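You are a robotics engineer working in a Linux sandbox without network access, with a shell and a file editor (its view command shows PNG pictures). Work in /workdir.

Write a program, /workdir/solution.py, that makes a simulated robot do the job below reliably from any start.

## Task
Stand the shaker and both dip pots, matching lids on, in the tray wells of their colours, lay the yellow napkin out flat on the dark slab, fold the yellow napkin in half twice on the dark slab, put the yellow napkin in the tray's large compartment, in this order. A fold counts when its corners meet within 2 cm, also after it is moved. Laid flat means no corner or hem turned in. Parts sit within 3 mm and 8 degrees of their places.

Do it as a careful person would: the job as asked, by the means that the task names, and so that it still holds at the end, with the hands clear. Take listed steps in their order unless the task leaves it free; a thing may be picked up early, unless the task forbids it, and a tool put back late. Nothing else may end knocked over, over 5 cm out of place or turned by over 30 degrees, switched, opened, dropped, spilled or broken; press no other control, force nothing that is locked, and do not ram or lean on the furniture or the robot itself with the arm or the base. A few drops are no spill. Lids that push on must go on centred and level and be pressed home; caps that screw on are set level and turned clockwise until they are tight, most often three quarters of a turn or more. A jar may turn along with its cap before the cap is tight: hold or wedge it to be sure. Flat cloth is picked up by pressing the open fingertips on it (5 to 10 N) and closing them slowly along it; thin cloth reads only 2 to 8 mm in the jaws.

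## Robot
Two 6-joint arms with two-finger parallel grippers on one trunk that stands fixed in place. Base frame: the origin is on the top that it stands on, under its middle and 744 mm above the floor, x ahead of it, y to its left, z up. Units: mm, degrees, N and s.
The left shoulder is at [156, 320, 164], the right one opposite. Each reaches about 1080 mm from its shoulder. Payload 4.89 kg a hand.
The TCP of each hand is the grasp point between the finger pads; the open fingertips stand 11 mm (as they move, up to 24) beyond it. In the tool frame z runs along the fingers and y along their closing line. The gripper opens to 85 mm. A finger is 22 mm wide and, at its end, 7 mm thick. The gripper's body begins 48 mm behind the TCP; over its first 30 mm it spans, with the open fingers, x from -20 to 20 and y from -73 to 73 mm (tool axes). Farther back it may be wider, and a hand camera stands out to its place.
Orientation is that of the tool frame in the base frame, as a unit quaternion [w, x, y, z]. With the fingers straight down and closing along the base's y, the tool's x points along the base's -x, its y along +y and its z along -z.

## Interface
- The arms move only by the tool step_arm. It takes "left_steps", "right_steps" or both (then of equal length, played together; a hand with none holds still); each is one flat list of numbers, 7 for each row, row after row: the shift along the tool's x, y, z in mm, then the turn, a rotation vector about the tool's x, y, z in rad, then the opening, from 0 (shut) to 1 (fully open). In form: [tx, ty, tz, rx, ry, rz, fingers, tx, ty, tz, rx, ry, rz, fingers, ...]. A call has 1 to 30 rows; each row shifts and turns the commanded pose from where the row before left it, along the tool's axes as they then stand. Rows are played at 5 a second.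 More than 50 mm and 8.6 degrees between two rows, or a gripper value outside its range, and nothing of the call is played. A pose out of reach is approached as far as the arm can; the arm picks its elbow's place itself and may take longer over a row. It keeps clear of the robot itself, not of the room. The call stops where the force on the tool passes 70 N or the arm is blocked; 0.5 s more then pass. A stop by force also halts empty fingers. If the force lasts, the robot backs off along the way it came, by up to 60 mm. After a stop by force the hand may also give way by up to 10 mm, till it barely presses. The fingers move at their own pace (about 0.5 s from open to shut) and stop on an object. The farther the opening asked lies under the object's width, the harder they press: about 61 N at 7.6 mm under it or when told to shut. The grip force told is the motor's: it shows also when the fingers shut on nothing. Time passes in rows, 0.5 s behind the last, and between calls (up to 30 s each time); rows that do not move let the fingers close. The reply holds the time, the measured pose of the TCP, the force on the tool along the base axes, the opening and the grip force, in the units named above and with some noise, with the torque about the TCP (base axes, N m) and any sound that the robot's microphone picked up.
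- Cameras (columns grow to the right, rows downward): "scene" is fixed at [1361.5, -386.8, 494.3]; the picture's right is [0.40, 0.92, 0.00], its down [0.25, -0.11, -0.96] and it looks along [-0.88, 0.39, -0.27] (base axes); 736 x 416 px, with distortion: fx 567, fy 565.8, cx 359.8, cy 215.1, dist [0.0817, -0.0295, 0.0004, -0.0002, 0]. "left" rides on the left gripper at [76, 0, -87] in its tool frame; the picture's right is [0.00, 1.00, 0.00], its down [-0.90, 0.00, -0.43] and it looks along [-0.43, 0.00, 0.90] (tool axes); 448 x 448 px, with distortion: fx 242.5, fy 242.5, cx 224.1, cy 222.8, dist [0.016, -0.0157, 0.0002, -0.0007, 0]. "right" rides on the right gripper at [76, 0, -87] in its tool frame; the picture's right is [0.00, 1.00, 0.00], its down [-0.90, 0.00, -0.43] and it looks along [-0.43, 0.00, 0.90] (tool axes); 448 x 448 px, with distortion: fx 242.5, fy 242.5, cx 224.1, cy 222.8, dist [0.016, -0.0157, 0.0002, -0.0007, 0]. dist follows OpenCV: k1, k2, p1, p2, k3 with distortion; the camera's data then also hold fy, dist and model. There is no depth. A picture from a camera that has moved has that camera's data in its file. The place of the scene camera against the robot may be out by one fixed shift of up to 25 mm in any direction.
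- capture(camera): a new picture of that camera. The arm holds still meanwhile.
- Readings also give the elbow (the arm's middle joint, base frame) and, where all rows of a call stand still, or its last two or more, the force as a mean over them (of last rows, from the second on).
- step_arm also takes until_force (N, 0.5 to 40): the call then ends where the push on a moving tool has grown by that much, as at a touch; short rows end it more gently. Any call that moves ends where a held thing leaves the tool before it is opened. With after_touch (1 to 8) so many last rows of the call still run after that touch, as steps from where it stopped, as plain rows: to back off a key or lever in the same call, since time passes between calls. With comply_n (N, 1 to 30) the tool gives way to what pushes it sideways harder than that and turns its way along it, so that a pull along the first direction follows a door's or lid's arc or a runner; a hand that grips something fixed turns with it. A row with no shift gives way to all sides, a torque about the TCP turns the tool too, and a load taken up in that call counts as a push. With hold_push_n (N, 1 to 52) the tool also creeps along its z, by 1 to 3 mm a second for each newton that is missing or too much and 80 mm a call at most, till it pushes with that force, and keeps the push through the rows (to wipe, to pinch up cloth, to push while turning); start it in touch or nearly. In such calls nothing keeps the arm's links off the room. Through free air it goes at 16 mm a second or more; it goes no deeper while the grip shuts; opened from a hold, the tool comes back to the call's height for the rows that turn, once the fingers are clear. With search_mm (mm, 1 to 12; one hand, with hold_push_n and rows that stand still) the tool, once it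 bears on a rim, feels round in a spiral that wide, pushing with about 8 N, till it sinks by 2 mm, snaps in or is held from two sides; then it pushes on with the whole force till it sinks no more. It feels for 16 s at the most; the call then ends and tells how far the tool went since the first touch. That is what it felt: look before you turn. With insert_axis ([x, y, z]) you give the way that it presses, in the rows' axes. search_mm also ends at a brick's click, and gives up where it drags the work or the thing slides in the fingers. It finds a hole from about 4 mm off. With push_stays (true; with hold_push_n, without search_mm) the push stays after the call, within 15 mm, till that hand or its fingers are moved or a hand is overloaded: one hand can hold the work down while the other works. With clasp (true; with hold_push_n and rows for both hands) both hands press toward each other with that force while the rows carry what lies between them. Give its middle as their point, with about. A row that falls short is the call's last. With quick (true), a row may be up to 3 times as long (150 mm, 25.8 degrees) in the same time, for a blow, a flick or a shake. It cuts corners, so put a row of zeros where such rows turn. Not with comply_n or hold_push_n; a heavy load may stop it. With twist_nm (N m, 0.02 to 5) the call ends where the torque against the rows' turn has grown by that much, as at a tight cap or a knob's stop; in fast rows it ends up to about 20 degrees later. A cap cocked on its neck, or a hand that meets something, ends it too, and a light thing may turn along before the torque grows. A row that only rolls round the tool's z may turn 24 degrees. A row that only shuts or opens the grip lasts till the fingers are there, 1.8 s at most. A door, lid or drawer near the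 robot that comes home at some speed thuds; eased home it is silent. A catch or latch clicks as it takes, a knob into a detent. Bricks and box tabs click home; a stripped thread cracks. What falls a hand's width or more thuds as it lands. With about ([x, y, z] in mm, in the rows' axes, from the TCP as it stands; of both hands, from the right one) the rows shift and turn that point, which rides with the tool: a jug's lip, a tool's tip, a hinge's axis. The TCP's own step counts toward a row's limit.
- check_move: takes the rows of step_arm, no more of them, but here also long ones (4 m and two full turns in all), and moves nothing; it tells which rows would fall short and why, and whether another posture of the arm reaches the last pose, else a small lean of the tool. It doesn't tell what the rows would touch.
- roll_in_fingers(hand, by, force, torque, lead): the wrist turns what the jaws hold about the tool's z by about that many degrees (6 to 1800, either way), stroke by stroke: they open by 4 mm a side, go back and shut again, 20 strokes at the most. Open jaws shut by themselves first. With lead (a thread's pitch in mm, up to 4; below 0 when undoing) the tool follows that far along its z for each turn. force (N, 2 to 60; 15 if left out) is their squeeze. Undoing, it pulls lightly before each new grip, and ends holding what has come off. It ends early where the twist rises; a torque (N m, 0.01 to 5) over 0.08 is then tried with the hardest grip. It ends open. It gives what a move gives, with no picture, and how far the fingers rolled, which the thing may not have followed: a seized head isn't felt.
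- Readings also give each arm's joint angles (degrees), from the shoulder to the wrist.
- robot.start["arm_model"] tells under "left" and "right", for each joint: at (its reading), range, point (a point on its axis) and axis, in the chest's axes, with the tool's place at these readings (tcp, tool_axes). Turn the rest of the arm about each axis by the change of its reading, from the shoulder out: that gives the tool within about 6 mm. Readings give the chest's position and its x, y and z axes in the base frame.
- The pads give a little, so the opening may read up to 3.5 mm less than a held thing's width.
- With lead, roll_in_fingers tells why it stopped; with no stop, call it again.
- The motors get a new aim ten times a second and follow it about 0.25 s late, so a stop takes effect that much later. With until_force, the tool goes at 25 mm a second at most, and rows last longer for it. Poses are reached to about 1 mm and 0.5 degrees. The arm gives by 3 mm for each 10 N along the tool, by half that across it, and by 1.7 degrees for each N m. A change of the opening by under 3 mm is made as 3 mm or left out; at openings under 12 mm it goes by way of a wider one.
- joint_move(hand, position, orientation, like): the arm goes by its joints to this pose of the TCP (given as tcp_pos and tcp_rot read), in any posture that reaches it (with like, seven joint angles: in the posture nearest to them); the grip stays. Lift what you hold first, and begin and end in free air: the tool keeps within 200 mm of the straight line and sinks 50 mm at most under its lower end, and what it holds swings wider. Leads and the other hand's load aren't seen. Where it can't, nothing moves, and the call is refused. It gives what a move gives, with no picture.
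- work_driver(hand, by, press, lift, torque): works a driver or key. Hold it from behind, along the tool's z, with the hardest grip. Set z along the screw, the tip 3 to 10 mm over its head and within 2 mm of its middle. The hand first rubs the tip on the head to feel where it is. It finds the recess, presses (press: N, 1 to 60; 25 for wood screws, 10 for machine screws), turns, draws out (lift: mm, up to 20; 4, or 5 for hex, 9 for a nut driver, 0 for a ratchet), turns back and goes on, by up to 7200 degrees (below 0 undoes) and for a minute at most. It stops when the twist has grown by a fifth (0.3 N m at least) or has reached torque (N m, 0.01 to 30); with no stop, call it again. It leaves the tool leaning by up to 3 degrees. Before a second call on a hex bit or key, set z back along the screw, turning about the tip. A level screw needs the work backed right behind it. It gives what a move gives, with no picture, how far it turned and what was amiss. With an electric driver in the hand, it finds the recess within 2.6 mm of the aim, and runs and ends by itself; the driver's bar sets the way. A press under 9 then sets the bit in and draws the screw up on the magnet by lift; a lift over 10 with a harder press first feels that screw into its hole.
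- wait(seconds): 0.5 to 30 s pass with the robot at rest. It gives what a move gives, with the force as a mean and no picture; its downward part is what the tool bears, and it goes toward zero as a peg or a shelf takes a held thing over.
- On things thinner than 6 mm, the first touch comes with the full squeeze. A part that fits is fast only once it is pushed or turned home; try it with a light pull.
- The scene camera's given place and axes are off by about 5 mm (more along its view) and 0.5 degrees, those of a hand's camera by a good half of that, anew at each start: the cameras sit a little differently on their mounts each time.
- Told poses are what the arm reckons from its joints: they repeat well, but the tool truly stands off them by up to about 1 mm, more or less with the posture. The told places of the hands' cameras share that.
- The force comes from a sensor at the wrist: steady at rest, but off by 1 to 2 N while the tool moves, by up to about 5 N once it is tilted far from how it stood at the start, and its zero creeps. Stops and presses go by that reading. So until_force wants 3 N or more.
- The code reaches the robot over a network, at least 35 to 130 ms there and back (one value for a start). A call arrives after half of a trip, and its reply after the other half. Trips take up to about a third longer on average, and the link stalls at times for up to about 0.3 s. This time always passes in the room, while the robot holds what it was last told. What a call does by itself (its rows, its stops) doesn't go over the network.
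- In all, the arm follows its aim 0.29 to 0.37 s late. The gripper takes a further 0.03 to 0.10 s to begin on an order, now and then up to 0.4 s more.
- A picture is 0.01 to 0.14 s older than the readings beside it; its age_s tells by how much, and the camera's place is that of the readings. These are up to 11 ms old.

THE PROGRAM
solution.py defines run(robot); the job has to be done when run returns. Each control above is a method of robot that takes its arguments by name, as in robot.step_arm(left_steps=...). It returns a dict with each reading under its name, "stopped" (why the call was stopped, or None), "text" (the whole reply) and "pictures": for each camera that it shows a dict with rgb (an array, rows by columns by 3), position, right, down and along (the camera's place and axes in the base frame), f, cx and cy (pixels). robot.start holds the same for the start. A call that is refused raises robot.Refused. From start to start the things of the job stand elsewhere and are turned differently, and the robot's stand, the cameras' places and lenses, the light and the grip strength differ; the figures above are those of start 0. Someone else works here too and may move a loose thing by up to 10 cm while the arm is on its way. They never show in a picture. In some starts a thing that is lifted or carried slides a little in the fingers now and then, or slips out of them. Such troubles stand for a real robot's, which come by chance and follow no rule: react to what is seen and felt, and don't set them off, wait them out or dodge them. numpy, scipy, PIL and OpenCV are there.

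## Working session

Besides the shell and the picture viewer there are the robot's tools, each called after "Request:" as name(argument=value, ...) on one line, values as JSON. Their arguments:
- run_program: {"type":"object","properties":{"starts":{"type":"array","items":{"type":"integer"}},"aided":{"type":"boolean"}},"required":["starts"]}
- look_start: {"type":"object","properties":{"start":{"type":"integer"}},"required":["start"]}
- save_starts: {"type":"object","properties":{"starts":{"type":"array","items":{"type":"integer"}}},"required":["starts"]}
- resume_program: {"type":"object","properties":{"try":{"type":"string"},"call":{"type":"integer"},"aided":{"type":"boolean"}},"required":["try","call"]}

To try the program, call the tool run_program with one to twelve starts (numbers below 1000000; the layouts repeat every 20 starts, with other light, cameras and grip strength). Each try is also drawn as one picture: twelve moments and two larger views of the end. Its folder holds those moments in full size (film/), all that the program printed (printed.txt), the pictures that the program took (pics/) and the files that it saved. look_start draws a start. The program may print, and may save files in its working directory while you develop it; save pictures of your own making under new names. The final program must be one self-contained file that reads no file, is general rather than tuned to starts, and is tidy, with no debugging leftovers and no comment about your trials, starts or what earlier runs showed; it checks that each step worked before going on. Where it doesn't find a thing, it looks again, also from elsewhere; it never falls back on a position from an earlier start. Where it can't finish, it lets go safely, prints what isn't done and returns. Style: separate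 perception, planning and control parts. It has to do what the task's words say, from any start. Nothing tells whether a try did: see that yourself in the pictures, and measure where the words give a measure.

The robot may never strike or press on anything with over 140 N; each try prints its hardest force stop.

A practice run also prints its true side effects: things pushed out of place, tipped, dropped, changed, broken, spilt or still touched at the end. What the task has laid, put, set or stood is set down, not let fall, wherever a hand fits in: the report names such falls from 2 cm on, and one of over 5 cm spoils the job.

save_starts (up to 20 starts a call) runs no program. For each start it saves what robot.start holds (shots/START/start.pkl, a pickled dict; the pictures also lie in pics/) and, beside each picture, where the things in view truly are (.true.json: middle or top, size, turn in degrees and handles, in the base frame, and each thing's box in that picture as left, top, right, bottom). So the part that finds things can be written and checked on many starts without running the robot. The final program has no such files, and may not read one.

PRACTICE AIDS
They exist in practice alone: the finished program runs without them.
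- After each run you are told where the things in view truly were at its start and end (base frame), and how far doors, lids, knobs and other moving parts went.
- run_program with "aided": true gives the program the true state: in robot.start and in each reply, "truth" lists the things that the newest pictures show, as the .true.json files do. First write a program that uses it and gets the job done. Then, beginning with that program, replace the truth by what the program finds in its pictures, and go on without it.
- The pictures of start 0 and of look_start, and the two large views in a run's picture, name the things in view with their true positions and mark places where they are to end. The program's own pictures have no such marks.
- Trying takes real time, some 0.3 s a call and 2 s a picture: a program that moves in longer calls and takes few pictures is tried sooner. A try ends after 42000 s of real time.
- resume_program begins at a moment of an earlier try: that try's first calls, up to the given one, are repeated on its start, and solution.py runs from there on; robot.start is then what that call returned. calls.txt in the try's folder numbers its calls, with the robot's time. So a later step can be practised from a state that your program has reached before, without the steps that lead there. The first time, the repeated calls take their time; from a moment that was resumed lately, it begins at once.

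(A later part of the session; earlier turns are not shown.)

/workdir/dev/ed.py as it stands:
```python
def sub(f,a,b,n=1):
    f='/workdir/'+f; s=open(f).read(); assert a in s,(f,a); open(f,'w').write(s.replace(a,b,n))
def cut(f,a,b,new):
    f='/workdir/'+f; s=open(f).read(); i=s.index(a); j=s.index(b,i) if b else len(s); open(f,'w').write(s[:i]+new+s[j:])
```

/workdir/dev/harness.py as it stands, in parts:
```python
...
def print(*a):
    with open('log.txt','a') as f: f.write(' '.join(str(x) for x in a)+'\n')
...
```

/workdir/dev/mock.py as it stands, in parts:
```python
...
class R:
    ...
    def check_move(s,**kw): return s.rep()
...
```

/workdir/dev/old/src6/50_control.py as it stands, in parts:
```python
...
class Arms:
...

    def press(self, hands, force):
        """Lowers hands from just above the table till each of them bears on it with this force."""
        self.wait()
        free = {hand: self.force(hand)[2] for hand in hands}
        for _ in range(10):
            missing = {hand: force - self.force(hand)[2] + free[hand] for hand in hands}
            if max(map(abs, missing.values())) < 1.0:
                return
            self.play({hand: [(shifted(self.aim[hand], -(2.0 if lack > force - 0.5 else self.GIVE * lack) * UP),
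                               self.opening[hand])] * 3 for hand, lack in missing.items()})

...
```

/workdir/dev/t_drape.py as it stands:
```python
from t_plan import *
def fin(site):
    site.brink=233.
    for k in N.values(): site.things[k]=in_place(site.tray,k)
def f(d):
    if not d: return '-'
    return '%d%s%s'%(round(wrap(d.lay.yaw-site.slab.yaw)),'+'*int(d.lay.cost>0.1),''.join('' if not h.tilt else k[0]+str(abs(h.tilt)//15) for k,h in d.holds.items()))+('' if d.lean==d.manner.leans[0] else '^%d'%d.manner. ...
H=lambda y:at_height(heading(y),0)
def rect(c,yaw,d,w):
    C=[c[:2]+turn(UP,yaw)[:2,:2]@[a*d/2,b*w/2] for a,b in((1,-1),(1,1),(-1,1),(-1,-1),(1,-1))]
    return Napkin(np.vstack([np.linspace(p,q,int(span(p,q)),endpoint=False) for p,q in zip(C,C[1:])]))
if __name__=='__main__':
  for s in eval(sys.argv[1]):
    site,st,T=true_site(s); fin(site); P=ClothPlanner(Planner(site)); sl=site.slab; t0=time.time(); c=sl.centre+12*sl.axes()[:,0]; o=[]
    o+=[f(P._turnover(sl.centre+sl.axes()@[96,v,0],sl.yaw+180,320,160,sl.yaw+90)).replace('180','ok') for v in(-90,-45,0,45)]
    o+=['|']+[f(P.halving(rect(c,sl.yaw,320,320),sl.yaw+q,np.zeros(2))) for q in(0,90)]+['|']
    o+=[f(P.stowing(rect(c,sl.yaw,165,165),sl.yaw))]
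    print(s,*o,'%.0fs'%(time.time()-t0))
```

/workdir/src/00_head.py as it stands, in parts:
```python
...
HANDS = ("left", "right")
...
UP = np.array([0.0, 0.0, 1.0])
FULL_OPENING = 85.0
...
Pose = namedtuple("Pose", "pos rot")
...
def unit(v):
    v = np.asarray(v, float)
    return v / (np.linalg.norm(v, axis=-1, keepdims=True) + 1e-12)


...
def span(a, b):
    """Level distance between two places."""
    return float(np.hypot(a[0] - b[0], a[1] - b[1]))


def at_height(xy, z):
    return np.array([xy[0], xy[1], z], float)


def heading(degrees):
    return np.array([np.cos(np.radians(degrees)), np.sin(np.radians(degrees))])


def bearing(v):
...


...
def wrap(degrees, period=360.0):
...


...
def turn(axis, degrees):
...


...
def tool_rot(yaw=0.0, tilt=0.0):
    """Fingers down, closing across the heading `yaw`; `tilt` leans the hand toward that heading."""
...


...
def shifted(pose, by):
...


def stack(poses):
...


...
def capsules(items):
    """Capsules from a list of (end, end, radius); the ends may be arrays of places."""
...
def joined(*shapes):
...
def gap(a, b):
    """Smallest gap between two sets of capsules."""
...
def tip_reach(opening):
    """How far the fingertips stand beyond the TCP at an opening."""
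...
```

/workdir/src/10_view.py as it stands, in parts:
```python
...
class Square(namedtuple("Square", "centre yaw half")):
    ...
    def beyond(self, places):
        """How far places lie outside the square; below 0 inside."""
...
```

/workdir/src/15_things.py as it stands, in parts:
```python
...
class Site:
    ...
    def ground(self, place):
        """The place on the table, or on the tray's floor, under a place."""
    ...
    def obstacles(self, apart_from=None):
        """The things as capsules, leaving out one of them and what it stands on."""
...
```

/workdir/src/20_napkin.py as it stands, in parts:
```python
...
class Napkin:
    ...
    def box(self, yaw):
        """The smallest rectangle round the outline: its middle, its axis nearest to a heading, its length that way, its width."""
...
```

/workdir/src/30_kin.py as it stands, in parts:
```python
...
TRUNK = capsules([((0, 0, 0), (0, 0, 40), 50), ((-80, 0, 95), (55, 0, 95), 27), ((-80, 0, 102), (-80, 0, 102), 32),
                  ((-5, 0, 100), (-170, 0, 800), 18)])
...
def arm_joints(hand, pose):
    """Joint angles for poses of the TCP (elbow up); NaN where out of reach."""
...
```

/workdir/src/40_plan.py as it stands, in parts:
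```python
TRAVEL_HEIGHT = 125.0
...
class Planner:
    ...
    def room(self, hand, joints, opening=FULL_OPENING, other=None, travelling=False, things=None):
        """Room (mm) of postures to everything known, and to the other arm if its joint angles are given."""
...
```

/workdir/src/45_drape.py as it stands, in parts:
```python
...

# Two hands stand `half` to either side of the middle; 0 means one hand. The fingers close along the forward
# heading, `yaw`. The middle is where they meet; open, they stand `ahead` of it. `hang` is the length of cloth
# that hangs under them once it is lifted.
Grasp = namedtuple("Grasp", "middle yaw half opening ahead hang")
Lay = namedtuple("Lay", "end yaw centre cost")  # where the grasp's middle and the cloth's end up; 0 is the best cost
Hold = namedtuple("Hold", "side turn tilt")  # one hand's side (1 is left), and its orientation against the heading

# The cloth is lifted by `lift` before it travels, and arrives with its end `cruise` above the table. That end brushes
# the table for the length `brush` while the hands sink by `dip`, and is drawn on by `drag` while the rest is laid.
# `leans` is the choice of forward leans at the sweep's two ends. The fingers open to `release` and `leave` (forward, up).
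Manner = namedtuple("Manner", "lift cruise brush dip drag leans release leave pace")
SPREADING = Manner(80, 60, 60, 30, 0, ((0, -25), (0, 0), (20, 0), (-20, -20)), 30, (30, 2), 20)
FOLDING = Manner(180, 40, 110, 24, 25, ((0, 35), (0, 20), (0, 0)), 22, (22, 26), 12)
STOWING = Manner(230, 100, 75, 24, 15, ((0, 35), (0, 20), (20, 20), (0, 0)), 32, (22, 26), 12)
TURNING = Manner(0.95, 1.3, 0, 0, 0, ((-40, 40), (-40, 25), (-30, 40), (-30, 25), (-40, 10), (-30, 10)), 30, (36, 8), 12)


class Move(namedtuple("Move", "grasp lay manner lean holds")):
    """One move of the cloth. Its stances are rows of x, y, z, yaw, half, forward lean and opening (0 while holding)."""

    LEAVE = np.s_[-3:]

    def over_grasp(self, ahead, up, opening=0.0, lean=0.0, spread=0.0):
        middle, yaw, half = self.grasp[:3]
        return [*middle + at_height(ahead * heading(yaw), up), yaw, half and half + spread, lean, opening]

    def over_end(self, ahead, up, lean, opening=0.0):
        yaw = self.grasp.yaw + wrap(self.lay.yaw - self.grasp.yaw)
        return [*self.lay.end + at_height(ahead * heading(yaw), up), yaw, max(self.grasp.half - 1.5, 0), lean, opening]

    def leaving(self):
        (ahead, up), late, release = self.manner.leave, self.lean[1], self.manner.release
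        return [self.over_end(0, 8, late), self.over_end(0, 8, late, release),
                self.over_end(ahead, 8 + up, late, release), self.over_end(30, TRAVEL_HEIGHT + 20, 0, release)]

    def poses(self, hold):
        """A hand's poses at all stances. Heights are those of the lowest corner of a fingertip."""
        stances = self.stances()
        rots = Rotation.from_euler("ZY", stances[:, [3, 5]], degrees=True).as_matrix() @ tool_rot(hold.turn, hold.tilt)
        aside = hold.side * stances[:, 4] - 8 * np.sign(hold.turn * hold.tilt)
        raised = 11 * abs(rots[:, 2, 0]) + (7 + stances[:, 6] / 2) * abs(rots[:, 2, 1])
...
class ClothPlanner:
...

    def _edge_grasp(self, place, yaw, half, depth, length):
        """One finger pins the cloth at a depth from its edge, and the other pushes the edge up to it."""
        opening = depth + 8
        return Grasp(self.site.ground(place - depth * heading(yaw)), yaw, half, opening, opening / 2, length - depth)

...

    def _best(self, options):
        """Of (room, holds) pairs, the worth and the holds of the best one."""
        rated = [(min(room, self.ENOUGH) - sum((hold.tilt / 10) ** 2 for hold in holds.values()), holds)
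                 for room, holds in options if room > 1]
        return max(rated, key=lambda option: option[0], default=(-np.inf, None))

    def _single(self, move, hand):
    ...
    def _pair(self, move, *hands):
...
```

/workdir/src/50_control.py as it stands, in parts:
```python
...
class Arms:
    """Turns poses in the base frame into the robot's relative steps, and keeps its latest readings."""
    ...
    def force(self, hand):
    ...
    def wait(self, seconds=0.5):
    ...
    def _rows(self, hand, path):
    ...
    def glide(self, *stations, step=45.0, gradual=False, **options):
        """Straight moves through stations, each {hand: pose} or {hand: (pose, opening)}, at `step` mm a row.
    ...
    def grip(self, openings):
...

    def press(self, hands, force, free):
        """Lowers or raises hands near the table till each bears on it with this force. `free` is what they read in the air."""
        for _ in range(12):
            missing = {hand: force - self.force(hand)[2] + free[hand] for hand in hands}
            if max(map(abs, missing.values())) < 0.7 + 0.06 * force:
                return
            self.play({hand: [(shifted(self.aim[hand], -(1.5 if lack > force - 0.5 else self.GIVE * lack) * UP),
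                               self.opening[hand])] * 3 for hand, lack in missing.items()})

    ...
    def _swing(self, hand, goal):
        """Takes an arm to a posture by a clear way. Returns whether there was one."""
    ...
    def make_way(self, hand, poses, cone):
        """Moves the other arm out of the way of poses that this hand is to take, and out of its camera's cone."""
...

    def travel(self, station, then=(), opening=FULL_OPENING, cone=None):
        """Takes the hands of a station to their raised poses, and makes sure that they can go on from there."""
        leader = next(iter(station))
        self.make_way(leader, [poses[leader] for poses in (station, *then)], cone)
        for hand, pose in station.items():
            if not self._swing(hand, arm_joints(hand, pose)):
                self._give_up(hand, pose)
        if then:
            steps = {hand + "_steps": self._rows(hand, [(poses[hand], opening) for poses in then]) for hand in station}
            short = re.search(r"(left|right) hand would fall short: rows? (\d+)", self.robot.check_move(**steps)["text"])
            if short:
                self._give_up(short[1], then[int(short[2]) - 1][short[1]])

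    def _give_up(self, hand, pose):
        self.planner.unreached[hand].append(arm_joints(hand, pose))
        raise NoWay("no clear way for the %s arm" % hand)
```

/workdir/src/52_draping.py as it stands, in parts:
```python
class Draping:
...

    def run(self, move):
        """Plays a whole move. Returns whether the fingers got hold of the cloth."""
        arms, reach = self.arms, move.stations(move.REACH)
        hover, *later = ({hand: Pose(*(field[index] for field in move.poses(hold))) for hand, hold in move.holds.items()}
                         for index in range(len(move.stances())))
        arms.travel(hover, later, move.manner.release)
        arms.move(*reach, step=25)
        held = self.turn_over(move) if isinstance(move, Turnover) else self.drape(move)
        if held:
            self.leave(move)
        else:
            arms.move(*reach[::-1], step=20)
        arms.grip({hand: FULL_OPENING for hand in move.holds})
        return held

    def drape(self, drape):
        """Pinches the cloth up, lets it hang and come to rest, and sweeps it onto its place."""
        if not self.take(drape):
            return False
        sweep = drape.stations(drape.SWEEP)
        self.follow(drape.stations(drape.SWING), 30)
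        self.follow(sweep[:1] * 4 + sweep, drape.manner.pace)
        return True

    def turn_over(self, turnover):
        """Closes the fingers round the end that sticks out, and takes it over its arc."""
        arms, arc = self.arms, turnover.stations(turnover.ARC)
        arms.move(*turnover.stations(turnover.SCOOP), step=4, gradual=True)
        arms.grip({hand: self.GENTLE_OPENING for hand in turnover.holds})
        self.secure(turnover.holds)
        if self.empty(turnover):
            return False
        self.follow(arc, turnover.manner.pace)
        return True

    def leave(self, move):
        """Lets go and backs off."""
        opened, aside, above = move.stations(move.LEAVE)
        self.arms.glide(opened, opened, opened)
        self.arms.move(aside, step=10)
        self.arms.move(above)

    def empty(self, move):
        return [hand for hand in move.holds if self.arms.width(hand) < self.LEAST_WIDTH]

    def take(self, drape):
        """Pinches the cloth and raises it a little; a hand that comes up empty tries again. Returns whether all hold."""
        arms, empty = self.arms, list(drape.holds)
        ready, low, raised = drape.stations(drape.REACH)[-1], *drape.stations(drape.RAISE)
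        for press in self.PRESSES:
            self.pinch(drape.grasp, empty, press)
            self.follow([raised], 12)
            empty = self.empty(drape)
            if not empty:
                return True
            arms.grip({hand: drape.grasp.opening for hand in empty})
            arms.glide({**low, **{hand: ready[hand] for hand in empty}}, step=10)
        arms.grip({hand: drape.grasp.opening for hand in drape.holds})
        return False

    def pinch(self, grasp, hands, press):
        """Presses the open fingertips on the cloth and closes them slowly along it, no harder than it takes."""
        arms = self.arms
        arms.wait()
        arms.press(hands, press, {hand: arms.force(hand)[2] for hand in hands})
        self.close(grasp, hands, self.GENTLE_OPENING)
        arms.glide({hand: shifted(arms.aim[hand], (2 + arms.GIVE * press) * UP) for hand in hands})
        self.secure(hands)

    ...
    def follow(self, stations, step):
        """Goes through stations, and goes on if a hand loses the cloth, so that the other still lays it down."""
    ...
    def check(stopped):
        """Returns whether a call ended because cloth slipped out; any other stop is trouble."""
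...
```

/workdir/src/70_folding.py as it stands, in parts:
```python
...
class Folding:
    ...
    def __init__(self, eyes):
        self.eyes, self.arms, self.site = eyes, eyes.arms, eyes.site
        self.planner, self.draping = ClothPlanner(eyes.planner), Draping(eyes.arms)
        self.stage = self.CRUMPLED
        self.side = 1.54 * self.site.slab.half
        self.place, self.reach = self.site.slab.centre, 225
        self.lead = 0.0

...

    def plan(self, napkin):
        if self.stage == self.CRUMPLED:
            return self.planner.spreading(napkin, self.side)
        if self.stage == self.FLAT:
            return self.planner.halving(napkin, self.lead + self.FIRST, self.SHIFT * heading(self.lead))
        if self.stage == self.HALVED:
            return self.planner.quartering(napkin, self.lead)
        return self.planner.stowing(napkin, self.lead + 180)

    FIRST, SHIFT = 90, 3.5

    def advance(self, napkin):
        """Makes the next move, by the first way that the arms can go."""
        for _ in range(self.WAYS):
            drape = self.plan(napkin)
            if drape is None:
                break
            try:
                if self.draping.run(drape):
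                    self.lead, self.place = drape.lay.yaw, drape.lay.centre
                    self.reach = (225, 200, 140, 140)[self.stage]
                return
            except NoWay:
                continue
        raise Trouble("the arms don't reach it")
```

View /tmp/m.png

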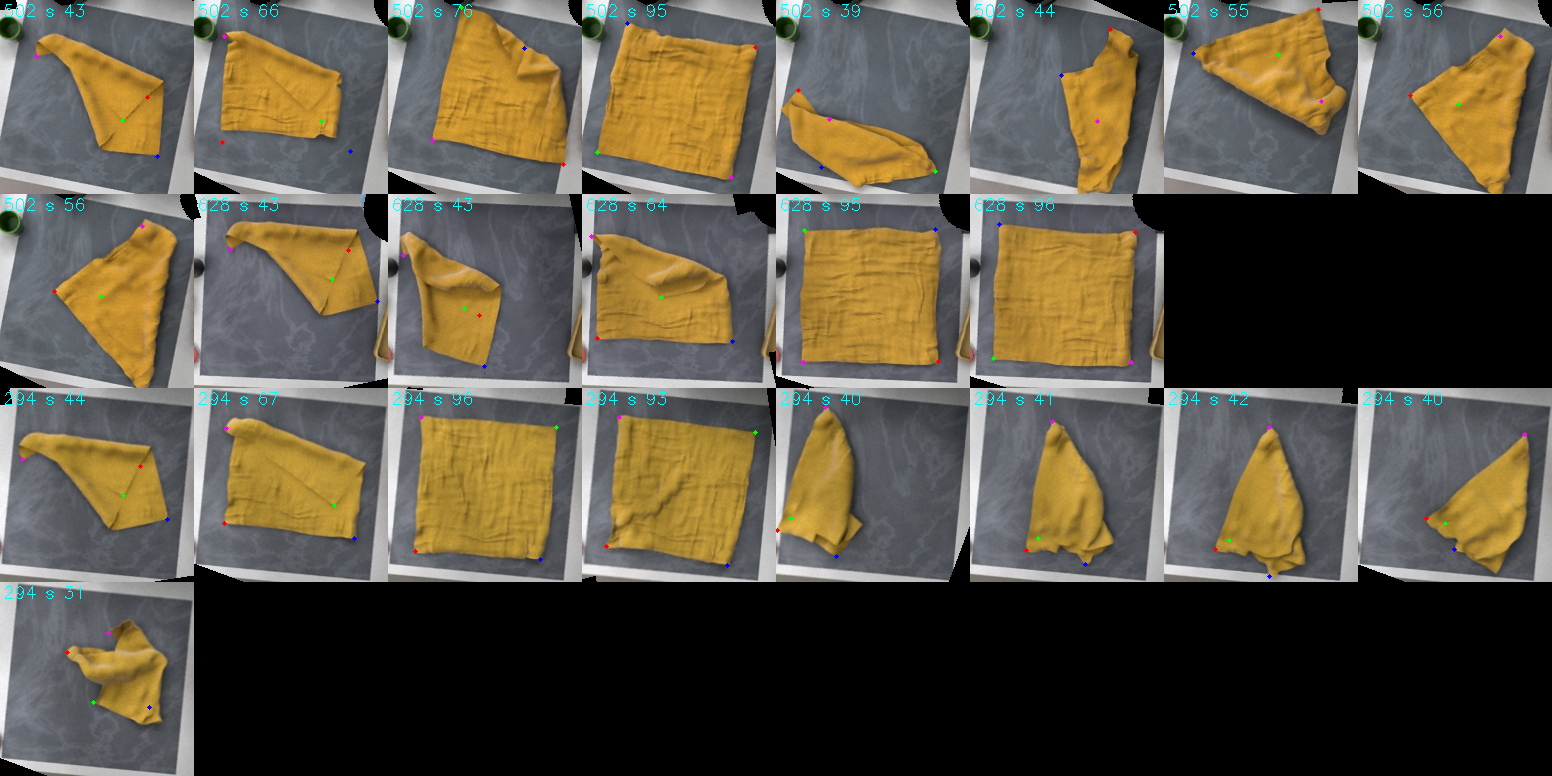

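```bash
cd /workdir; python3 - <<'E'
import sys; sys.path.insert(0,'dev')
from ed import *
cut('src/45_drape.py','# Two hands stand','    def _edge_grasp','''# Two hands stand `half` to either side of the middle; 0 means one hand. The fingers close along the forward
# heading, `yaw`. The middle is where they meet; open, they stand `ahead` of it. `hang` is the length of cloth
# that hangs under them once it is lifted. A hand with a forward `lean` scoops the cloth up at the table's edge;
# one without comes down on it from above.
Grasp = namedtuple("Grasp", "middle yaw half opening hang ahead lean", defaults=(0, 0))
Lay = namedtuple("Lay", "end yaw centre cost")  # where the grasp's middle and the cloth's end up; 0 is the best cost
Hold = namedtuple("Hold", "side turn tilt")  # one hand's side (1 is left), and its orientation against the heading


class Move(namedtuple("Move", "grasp lay leans holds")):
    """One move of the cloth. Its stances are rows of x, y, z, yaw, half, forward lean and opening (0 while holding)."""

    LEANS = ((0, 35), (0, 20), (0, 0))  # the choice of forward leans at the two ends of the laying, the best first
    TILTS = (0, 15, -15, 30, -30)
    RELEASE, AWAY = 30, (22, 26)  # the opening that lets go, and the step forward and up that follows
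    PACE = 12

    def over_grasp(self, ahead, up, opening=0.0, lean=0.0, spread=0.0):
        middle, yaw, half = self.grasp[:3]
        return [*middle + at_height(ahead * heading(yaw), up), yaw, half and half + spread, lean, opening]

    def over_end(self, ahead, up, opening=0.0, lean=0.0):
        yaw = self.grasp.yaw + wrap(self.lay.yaw - self.grasp.yaw)
        return [*self.lay.end + at_height(ahead * heading(yaw), up), yaw, max(self.grasp.half - 1.5, 0), lean, opening]

    def beyond_brink(self, out, up, opening):
        """The stance with the lower fingertip so far out from the table's edge."""
        lean = self.grasp.lean
        return self.over_grasp(np.sign(lean) * (out - opening / 2 * heading(lean)[0]), up, opening, lean)

    def reaching(self):
        _, _, _, opening, _, ahead, lean = self.grasp
        hover = self.over_grasp(ahead + lean / 2, TRAVEL_HEIGHT + 20, opening, spread=15)
        if lean:
            return [hover, *(self.beyond_brink(*place, opening) for place in ((45, 30), (40, -38), (7, -38)))]
        return [hover, self.over_grasp(ahead, 45, opening), self.over_grasp(ahead, 5, opening)]

    def taking(self):
        if self.grasp.lean:
            return [self.beyond_brink(6, -4, 48), self.beyond_brink(2, 3, 9)]
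        return [self.over_grasp(0, 5, spread=-1.5), self.over_grasp(0, 25, spread=-1.5)]

    def leaving(self):
        (ahead, up), lean = self.AWAY, self.leans[1]
        return [self.over_end(0, 8, self.RELEASE, lean), self.over_end(ahead, 8 + up, self.RELEASE, lean),
                self.over_end(30, TRAVEL_HEIGHT + 20, self.RELEASE)]

    def stances(self):
        return np.array([*self.reaching(), *self.taking(), *self.carrying(), *self.laying(), *self.leaving()])

    def cloth_room(self, things):
        return np.inf

    @staticmethod
    def poses(stances, hold):
        """A hand's poses at stances, whose heights are those of the lowest corner of a fingertip."""
        stances = np.asarray(stances)
        rots = Rotation.from_euler("ZY", stances[:, [3, 5]], degrees=True).as_matrix() @ tool_rot(hold.turn, hold.tilt)
        aside = hold.side * stances[:, 4] - 8 * np.sign(hold.turn * hold.tilt)
        raised = 11 * abs(rots[:, 2, 0]) + (7 + stances[:, 6] / 2) * abs(rots[:, 2, 1])
        tips = stances[:, :3] + np.c_[(aside * heading(stances[:, 3] + 90)).T, raised]
        return Pose(tips - tip_reach(stances[:, 6:]) * rots[..., 2], rots)

    def stations(self, stances):
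        """Stances as stations for `Arms.glide`."""
        ways = [map(Pose, *self.poses(stances, hold)) for hold in self.holds.values()]
        return [{hand: (pose, stance[6]) if stance[6] else pose for hand, pose in zip(self.holds, poses)}
                for stance, *poses in zip(stances, *ways)]


class Drape(Move):
    """The cloth is lifted till it hangs, and laid down again in a forward sweep.

    It is lifted by LIFT before it travels, and arrives with its end CRUISE above the table. That end brushes the
    table for the length BRUSH while the hands sink by DIP, and is drawn on by DRAG while the rest is laid.
    """

    LIFT, CRUISE, BRUSH, DIP, DRAG = 180, 40, 110, 24, 25

    def carrying(self):
        hang, inward = self.grasp.hang, -np.sign(self.grasp.ahead + self.grasp.lean)
        lifted = self.over_grasp(inward * min(self.LIFT, hang) / 2, self.LIFT, spread=-1.5)
        return np.linspace(lifted, np.add(self.laying()[0], [0, 0, self.CRUISE - 20, 0, 0, 0, 0]), 9)

    def laying(self):
        hang, (early, late) = self.grasp.hang, self.leans
        run = hang - self.DIP + self.DRAG + self.BRUSH
        return [self.over_end(-run - 10, hang + 20, lean=early), self.over_end(-run, hang + 2, lean=early),
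                *np.linspace(self.over_end(self.BRUSH - run, hang - self.DIP, lean=early), self.over_end(-25, 23, lean=late), 3),
                self.over_end(0, 8, lean=late)]

    def cloth_room(self, things):
        """The room that the hanging cloth leaves to things on its way."""
        stances = np.array([*self.carrying()[2:], *self.laying()])
        width = max(self.grasp.half + 30, 85) * np.c_[heading(stances[:, 3] + 90).T, np.zeros(len(stances))]
        drop = np.minimum(stances[:, 2:3] - self.lay.end[2], self.grasp.hang) * UP
        strips = [(stances[:, :3] + t * width, stances[:, :3] + t * width - drop, 6) for t in np.linspace(-1, 1, 9)]
        return gap(capsules(strips), things).min()


class Spread(Drape):
    LIFT, CRUISE, BRUSH, DIP, DRAG = 80, 60, 60, 30, 0
    LEANS, AWAY, PACE = ((0, -25), (0, 0), (20, 0), (-20, -20)), (30, 2), 20


class Stow(Drape):
    LIFT, CRUISE, BRUSH, DIP, DRAG = 230, 100, 50, 24, 10
    LEANS, AWAY = ((0, 35), (0, 20), (20, 20), (0, 0)), (30, 22)


class Turnover(Move):
    """One end of the cloth is turned over onto the other, like a page."""

    LEANS, AWAY = ((0, 40), (0, 25), (0, 10), (-20, -10)), (36, 8)
    RISE, ROUNDNESS = 0.82, 1.45  # the arc's height, as a share of the page's length; 1 is a triangle and 2 an ellipse

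    def carrying(self):
        angles = np.linspace(0, 180, 13)[1:-1]
        back, up = heading(angles) / np.linalg.norm(heading(angles), self.ROUNDNESS, axis=0)
        start, end = np.array([self.over_grasp(0, 8), self.over_end(0, 8)])
        arc = (start + end + back[:, None] * (start - end)) / 2
        arc[:, 2] += self.RISE * self.grasp.hang * up
        arc[:, 5] = np.interp(angles, (0, 60, 120, 180), (self.grasp.lean, self.leans[0], *self.leans))
        return arc

    def laying(self):
        return [self.over_end(0, 8, lean=self.leans[1])]


class Slide(Move):
    """The open fingertips rest on a crease, where the layers can't shift, and draw the cloth over the table."""

    LEANS, TILTS, PACE = ((0, 0),), (0,), 6

    def taking(self):
        return []

    def carrying(self):
        start, end = np.array([self.over_grasp(0, 5, self.grasp.opening), self.over_end(0, 5, self.grasp.opening)])
        swing, way = end[3] - start[3], np.linspace(start, end, 7)
        for stance, share in zip(way, np.linspace(0, 1, 7)):
            chord = share * np.sinc(share * swing / 360) / np.sinc(swing / 360) * (end - start)[:3]
            stance[:3] = start[:3] + turn(UP, (share - 1) * swing / 2) @ chord
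        return way

    laying = taking

    def leaving(self):
        return [self.over_end(0, up, self.grasp.opening) for up in (15, 45, TRAVEL_HEIGHT + 20)]


class ClothPlanner:
    """Chooses where the napkin is gripped and laid, and with which hands in which postures."""

    ENOUGH = 16.0
    HEM_DEPTH, RIDGE_OPENING, RIDGE_INSET = 36.5, 38.0, 14.0
    OVERHANG, SCOOP_LEANS, END_INSETS, CORNER_INSET = 24.0, (40, 30), (16, 24), 45.0
    PRESS_DEPTH, PRESS_OPENING = 10.0, 64.0

    def __init__(self, planner):
        self.planner, self.site = planner, planner.site

    def spreading(self, napkin, side):
        """The move that takes the napkin up by its straightest stretch of hem and lays it out on the slab."""
        edges = [edge for edge in napkin.edges(50) if 0.4 * side < span(edge.start, edge.end) < 1.08 * side]
        lays = self._lays_on_slab(side, side, side / 2 - self.HEM_DEPTH, range(0, 360, 10))
        for edge in sorted(edges, key=lambda edge: -span(edge.start, edge.end) - 200 * edge.square.sum()):
            along = unit(edge.end - edge.start)
            insets = [np.interp(span(edge.start, edge.end), (200, 280), (32 if square else 13, 48)) for square in edge.square]
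            ends = edge.start + insets[0] * along, edge.end - insets[1] * along
            grasp = self._edge_grasp(np.mean(ends, axis=0), bearing(along) - 90, span(*ends) / 2, self.HEM_DEPTH, side)
            spread = self._choose(Spread, [grasp], lays)
            if spread:
                return spread
        return None

    def halving(self, napkin, offset):
        """The move that pinches the napkin up along a middle line, so that its halves hang together.

        It is laid down with one end toward the table's front edge.
        """
        grasps = []
        for way in range(0, 360, 90):
            centre, yaw, length, width = napkin.box(self.site.slab.yaw + way)
            middle = self.site.ground(centre + offset @ heading(yaw) * heading(yaw))
            grasps.append(Grasp(middle, yaw, width / 2 - self.RIDGE_INSET, self.RIDGE_OPENING, length / 2 - 21))
        return self._choose(Drape, grasps, self._lays_on_slab(length / 2, width, length / 4 - 21, (90, -90)))

    def overhang(self, napkin, yaw):
        """How far the two ends of the napkin's side toward a heading stick out over the table's front edge."""
        (centre, yaw, length, width), slab = napkin.box(yaw), self.site.slab
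        ends = centre + length / 2 * heading(yaw) + np.outer((-0.4, 0.4), width * heading(yaw + 90))
        return (ends - slab.centre[:2]) @ heading(slab.yaw) - self.site.brink

    def sliding(self, napkin, yaw, crease, then):
        """The move that slides the folded napkin till its side toward a heading sticks out over the table's edge.

        Its last crease lies on that side's left (1) or right (-1). `then` plans the move that is to follow.
        """
        (centre, yaw, length, width), slab = napkin.box(yaw), self.site.slab
        ahead = length / 2 - self.OVERHANG - self.PRESS_OPENING / 2 - 16
        aside = napkin.chord(centre + ahead * heading(yaw), heading(yaw + 90 * crease))[1] - self.PRESS_DEPTH
        offset = np.array([ahead, crease * aside, 0])
        grasp = Grasp(self.site.ground(centre) + turn(UP, yaw) @ offset, yaw, 0, self.PRESS_OPENING, 0)
        drawn = (grasp.middle - slab.centre) @ slab.axes()[:, 1] + crease * (15 + 0.75 * abs(wrap(slab.yaw - yaw)) - aside)
        for left in sorted(range(-140, 141, 20), key=lambda left: abs(left - drawn) - 0.5 * crease * (left - drawn)):
            goal = slab.centre + slab.axes() @ [self.site.brink + self.OVERHANG - length / 2, left, 0]
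            slide = self._choose(Slide, [grasp], [Lay(goal + slab.axes() @ offset, slab.yaw, goal, 0)])
            if slide and then((goal[:2], slab.yaw, length, width), crease):
                return slide
        return None

    def quartering(self, box, crease):
        """The move that turns the halved napkin's outer end over onto the other."""
        (centre, yaw, length, width), (open_inset, crease_inset) = box, self.END_INSETS
        hinge, inward = self.site.ground(centre + (open_inset - crease_inset) / 2 * heading(yaw + 90 * crease)), turn(UP, yaw)[:, 0] * -1
        middle = self._on_brink(hinge, yaw)
        grasps = [Grasp(middle, self.site.slab.yaw + 180, (width - open_inset - crease_inset) / 2, FULL_OPENING,
                        span(middle, hinge), lean=-lean) for lean in self.SCOOP_LEANS]
        return self._choose(Turnover, grasps, [Lay(2 * hinge - middle - 4 * inward, 2 * yaw - grasps[0].yaw, hinge + length / 4 * inward, 0)])

    def stowing(self, box, crease):
        """The move that takes the folded napkin next to its loose corners and lays it in the tray."""
        (centre, yaw, length, width), compartment = box, self.site.tray.compartment
        aside, hang = crease * (self.CORNER_INSET - width / 2), length - self.OVERHANG
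        middle = self._on_brink(centre + aside * heading(yaw + 90), yaw)
        options = [(Grasp(middle, self.site.slab.yaw + 90 - 90 * face, 0, FULL_OPENING, hang, lean=face * lean),
                    Lay(compartment.centre + turn(UP, way) @ [hang - length / 2, face * aside, 0], way, compartment.centre, 0))
                   for face, lean, way in itertools.product((1, -1), self.SCOOP_LEANS, compartment.yaw + np.arange(0, 360, 90))]
        return self._choose_among(Stow, options)

    def _on_brink(self, place, yaw):
        """Where the line from a place along a heading crosses the table's front edge."""
        slab = self.site.slab
        way = (self.site.brink - (place[:2] - slab.centre[:2]) @ heading(slab.yaw)) / heading(yaw - slab.yaw)[0]
        return at_height(place[:2] + way * heading(yaw), self.site.level)

''')
cut('src/45_drape.py','        return Grasp(self.site.ground(place - depth','    def _best','''        return Grasp(self.site.ground(place - depth * heading(yaw)), yaw, half, opening, length - depth, ahead=opening / 2)

    def _lays_on_slab(self, depth, width, lead, ways):
        """Lays toward some headings that leave a cloth of this size on the slab, its middle `lead` behind the hands."""
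        slab, lays = self.site.slab, []
        corners = np.array(list(itertools.product((-depth / 2, depth / 2), (-width / 2, width / 2), [0])))
        for way, ahead, left in itertools.product(ways, (12, 36), (0, 36, -36)):
            centre, axes = slab.centre + slab.axes() @ [ahead, left, 0], turn(UP, slab.yaw + way)
            if slab.beyond(centre + corners @ axes.T).max() < -6:
                cost = 0.12 * np.hypot(ahead - 12, left) + 0.1 * abs(wrap(way, 90))
                lays.append(Lay(centre + lead * axes[:, 0], slab.yaw + way, centre, cost))
        return lays

    def _choose(self, kind, grasps, lays):
        return self._choose_among(kind, itertools.product(grasps, lays))

    def _choose_among(self, kind, options):
        """The best move of a kind with one of some (grasp, lay) pairs; None if there is none."""
        moves = [(lay.cost + 0.04 * abs(wrap(lay.yaw - grasp.yaw)) + 6 * rank - 0.8 * abs(grasp.lean), kind(grasp, lay, leans, None))
                 for (grasp, lay), (rank, leans) in itertools.product(options, enumerate(kind.LEANS))]
        things = self.site.obstacles()
        best, most = None, -np.inf
        for cost, move in sorted(moves, key=lambda option: option[0]):
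            if most > self.ENOUGH - cost - 8:
                break
            if move.cloth_room(TRUNK if things is None else joined(TRUNK, things)) > 0:
                for hands in (HANDS, HANDS[::-1]):
                    worth, holds = self._pair(move, *hands) if move.grasp.half else self._single(move, hands[0])
                    if worth - cost > most:
                        best, most = move._replace(holds=holds), worth - cost
        return best

    def _holds(self, move, hand, side):
        """The holds with which a hand gets through a move on its own, each with its postures and its room."""
        holds, stances = [Hold(side, *way) for way in itertools.product((90, -90), move.TILTS)], move.stances()
        postures = arm_joints(hand, stack([move.poses(stances, hold) for hold in holds]))
        rooms = self.planner.room(hand, postures, stances[:, 6], things=self.site.obstacles()).min(-1)
        smooth = abs(np.diff(postures, axis=1)).max((1, 2)) < 100
        return [option for option, usable in zip(zip(holds, postures, rooms), smooth & (rooms > 1)) if usable]

''')
cut('src/52_draping.py','    def run(self','    def empty','''    def run(self, move):
        """Plays a whole move. Returns whether the fingers got hold of the cloth."""
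        arms, reach = self.arms, move.stations(move.reaching())
        hover, *later = move.stations(move.stances())
        arms.travel({hand: pose for hand, (pose, _) in hover.items()}, later)
        arms.move(*reach, step=25)
        held = (self.slide if isinstance(move, Slide) else self.carry)(move)
        if held:
            opened, aside, above = move.stations(move.leaving())
            arms.glide(opened, opened, opened)
            arms.move(aside, step=10)
            arms.move(above)
        else:
            arms.move(*reach[::-1], step=20)
        arms.grip({hand: FULL_OPENING for hand in move.holds})
        return held

    def carry(self, move):
        """Takes the cloth up, lets it come to rest and lays it on its place."""
        if not (self.scoop if move.grasp.lean else self.take)(move):
            return False
        way, laying = move.stations(move.carrying()), move.stations(move.laying())
        if isinstance(move, Drape):
            self.follow(way, 30)
            way = laying[:1] * 4
        self.follow(way + laying, move.PACE)
        return True

    def slide(self, move):
        arms, (hand,) = self.arms, move.holds
        arms.press([hand], self.SLIDE_PRESS)
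        way = [station[hand][0] for station in move.stations(move.carrying())]
        rise = (arms.aim[hand].pos[2] - way[0].pos[2] + self.SLIDE_RISE) * UP
        self.check(arms.glide(*[{hand: shifted(pose, rise)} for pose in way], step=move.PACE, **self.SLIDE_HOW))
        return True

    SLIDE_PRESS, SLIDE_RISE, SLIDE_HOW = 3, 0, {}

    def scoop(self, move):
        """Closes the fingers round the cloth that sticks out over the table's edge. Returns whether all hold."""
        self.arms.move(*move.stations(move.taking()), step=5, gradual=True)
        self.arms.grip({hand: 0 for hand in move.holds})
        return not self.empty(move)

''')
sub('src/52_draping.py','ready, low, raised = drape.stations(drape.REACH)[-1], *drape.stations(drape.RAISE)','*_, ready, low, raised = drape.stations(drape.reaching() + drape.taking())')
sub('src/52_draping.py','''        arms.wait()
        arms.press(hands, press, {hand: arms.force(hand)[2] for hand in hands})''','''        arms.press(hands, press)''')
sub('src/50_control.py','''    def press(self, hands, force, free):
        """Lowers or raises hands near the table till each bears on it with this force. `free` is what they read in the air."""
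''','''    def press(self, hands, force):
        """Lowers hands from just over the table till each bears on it with this force."""
        self.wait()
        free = {hand: self.force(hand)[2] for hand in hands}
''')
cut('src/50_control.py','    def travel(','    def _give_up','''    def travel(self, station, then=(), cone=None):
        """Takes the hands of a station to their raised poses, and makes sure that they can go on through others."""
        leader = next(iter(station))
        paths = {hand: [(to[hand], 0) if isinstance(to[hand], Pose) else to[hand] for to in then] for hand in station}
        self.make_way(leader, [station[leader], *(pose for pose, _ in paths[leader])], cone)
        for hand, pose in station.items():
            if not self._swing(hand, arm_joints(hand, pose)):
                self._give_up(hand, pose)
        if then:
            steps = {hand + "_steps": self._rows(hand, path) for hand, path in paths.items()}
            short = re.search(r"(left|right) hand would fall short: rows? (\\d+)", self.robot.check_move(**steps)["text"])
            if short:
                self._give_up(short[1], paths[short[1]][int(short[2]) - 1][0])

''')
cut('src/70_folding.py','    def plan(self','    def advance','''    def plan(self, napkin):
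        if self.stage == self.CRUMPLED:
            return self.planner.spreading(napkin, self.side)
        if self.stage == self.FLAT:
            return self.planner.halving(napkin, self.SHIFT * heading(self.lead))
        step = self.planner.quartering if self.stage == self.HALVED else self.planner.stowing
        if abs(self.planner.overhang(napkin, self.front) - self.planner.OVERHANG).max() < 8:
            return step(napkin.box(self.front), self.crease)
        return self.planner.sliding(napkin, self.front, self.crease, step)

    SHIFT = 3.5

    def note(self, move):
        """Keeps track of where the napkin lies after a move, and which way round."""
        self.lead, self.place, self.front = move.lay.yaw, move.lay.centre, self.site.slab.yaw
        if isinstance(move, Turnover):
            self.front, self.reach = self.front - 90 * self.crease, 140
        elif self.stage < self.HALVED:
            self.crease, self.reach = np.sign(wrap(self.lead - self.front)), (225, 200)[self.stage]

''')
sub('src/70_folding.py','''                    self.lead, self.place = drape.lay.yaw, drape.lay.centre
                    self.reach = (225, 200, 140, 140)[self.stage]
''','''                    self.note(drape)
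''')
sub('src/70_folding.py','self.lead = 0.0','self.lead = self.front = 0.0\n        self.crease = 1')
cut('dev/t_drape.py','def f(d)','H=lambda','''def f(d):
    if not d: return '-'
    return '%d%s%s'%(round(wrap(d.lay.yaw-site.slab.yaw)),'+'*int(d.lay.cost>0.1)+'~'*(abs(d.grasp.lean)==30),''.join('' if not h.tilt and len(d.holds)>1 else k[0]+str(abs(h.tilt)//15) for k,h in d.holds.items()))+('' if d.leans==d.LEANS[0] else '^%d'%d.LEANS.index(d.leans))
''')
cut('dev/t_drape.py',"    o+=[f(P._turn",None,'''    for n,way,then in((320,0,P.quartering),(165,90,P.stowing)):
      for cr in(1,-1):
        m=P.sliding(rect(c,sl.yaw,n,165),sl.yaw-way*cr,cr,then); o+=['-' if not m else 'v%d:'%round((m.lay.centre-sl.centre)@sl.axes()[:,1])+f(then((m.lay.centre[:2],sl.yaw,n,165),cr)).replace('-180','')]
      o+=['|']
    o+=[f(P.halving(rect(c,sl.yaw,320,320),np.zeros(2)))]
    print(s,*o,'%.0fs'%(time.time()-t0))
''')
E
grep -n "travel(" src/*.py; (python3 dev/t_drape.py 'range(0,20,2)' & python3 dev/t_drape.py 'range(1,20,2)'; wait) 2>&1 | sort -n
```

```text
src/50_control.py:174:    def travel(self, station, then=(), cone=None):
src/52_draping.py:16:        arms.travel({hand: pose for hand, (pose, _) in hover.items()}, later)
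src/55_eyes.py:27:                    self.arms.travel({hand: pose}, cone=view_cone(pose, target))
src/60_rigid.py:85:        self.arms.travel(look, descent, thing.shape.width + GRIP_MARGIN)
0 v40:r1l1^3 v40:r1l1^3 | v0:-27l1 v0:153l1 | -90+l2 6s
1 v20:r2l1^3 v-20:r2l1^3 | v0:-78l1^1 v0:-78l0 | -90+l1 5s
2 v20:r2l1^3 v-20:r1l2^3 | v0:-79l1^1 v0:-79l0^1 | 90+r1 5s
3 v20:r1l2^3 v-20:r2l1^2 | v0:-7r1 v0:-7l1 | -90l1 4s
4 v20:r1l2^3 v-20:r2l1^2 | v0:-22l0 v0:-22l0 | -90r1 4s
5 v20:r1l2^3 v-20:r1l2^2 | v0:-5l0 v0:-5l1 | 90+l1 3s
6 v20:r1l2^3 v-20:r2l1^2 | v0:-84l0 v0:-84l0 | -90r1 3s
7 v20:r1l2^2 v-20:r2l1^3 | v0:-95l0^1 v0:-95l0^1 | 90l1 5s
8 v20:r2l1^3 v-20:r2l1^3 | v0:-104l0 v0:-14l0 | -90+l1 4s
9 v20:r2l1^2 v-20:r1l1 | v0:-96l1 v0:-96l1 | 90r1 2s
10 v20:r2l1^2 v-20:r1l1^1 | v0:-101l2 v0:-101l2 | 90r2l1 3s
11 v20:r2l1^3 v-20:r1l1^2 | v0:-1l0 v0:-1l0 | -90+r1 4s
12 v20:r2l1^3 v-20:r2l1^3 | v0:-56l0^1 v0:-56l1^1 | -90+l1 5s
13 v20:r2l1^2 v-20:r1l1 | v0:-98l0 v0:-98l1 | 90r1 3s
14 v20:r1l1^2 v-20:r1l1 | v0:61l1^1 v0:61l1^1 | 90 2s
15 v20:r1l1 v-20:r1l1^1 | v0:-72l1^2 v0:-72l0^2 | -90r1 4s
16 v20:r1l1^3 v0:r1l1^3 | v0:-86r0 v0:-86r0 | -90+r1^2 9s
17 v20:r1l2^3 v-20:r1l2^3 | v0:20l0^2 v0:20l0^2 | -90r1 5s
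18 v20:r2l1^1 v-20:r1l1 | v0:-83l0 v0:-83l1 | 90r1 3s
19 v20:r2l1^1 v-20:r1l1 | v0:13r2 v0:103l0^1 | 90r1 2s
```

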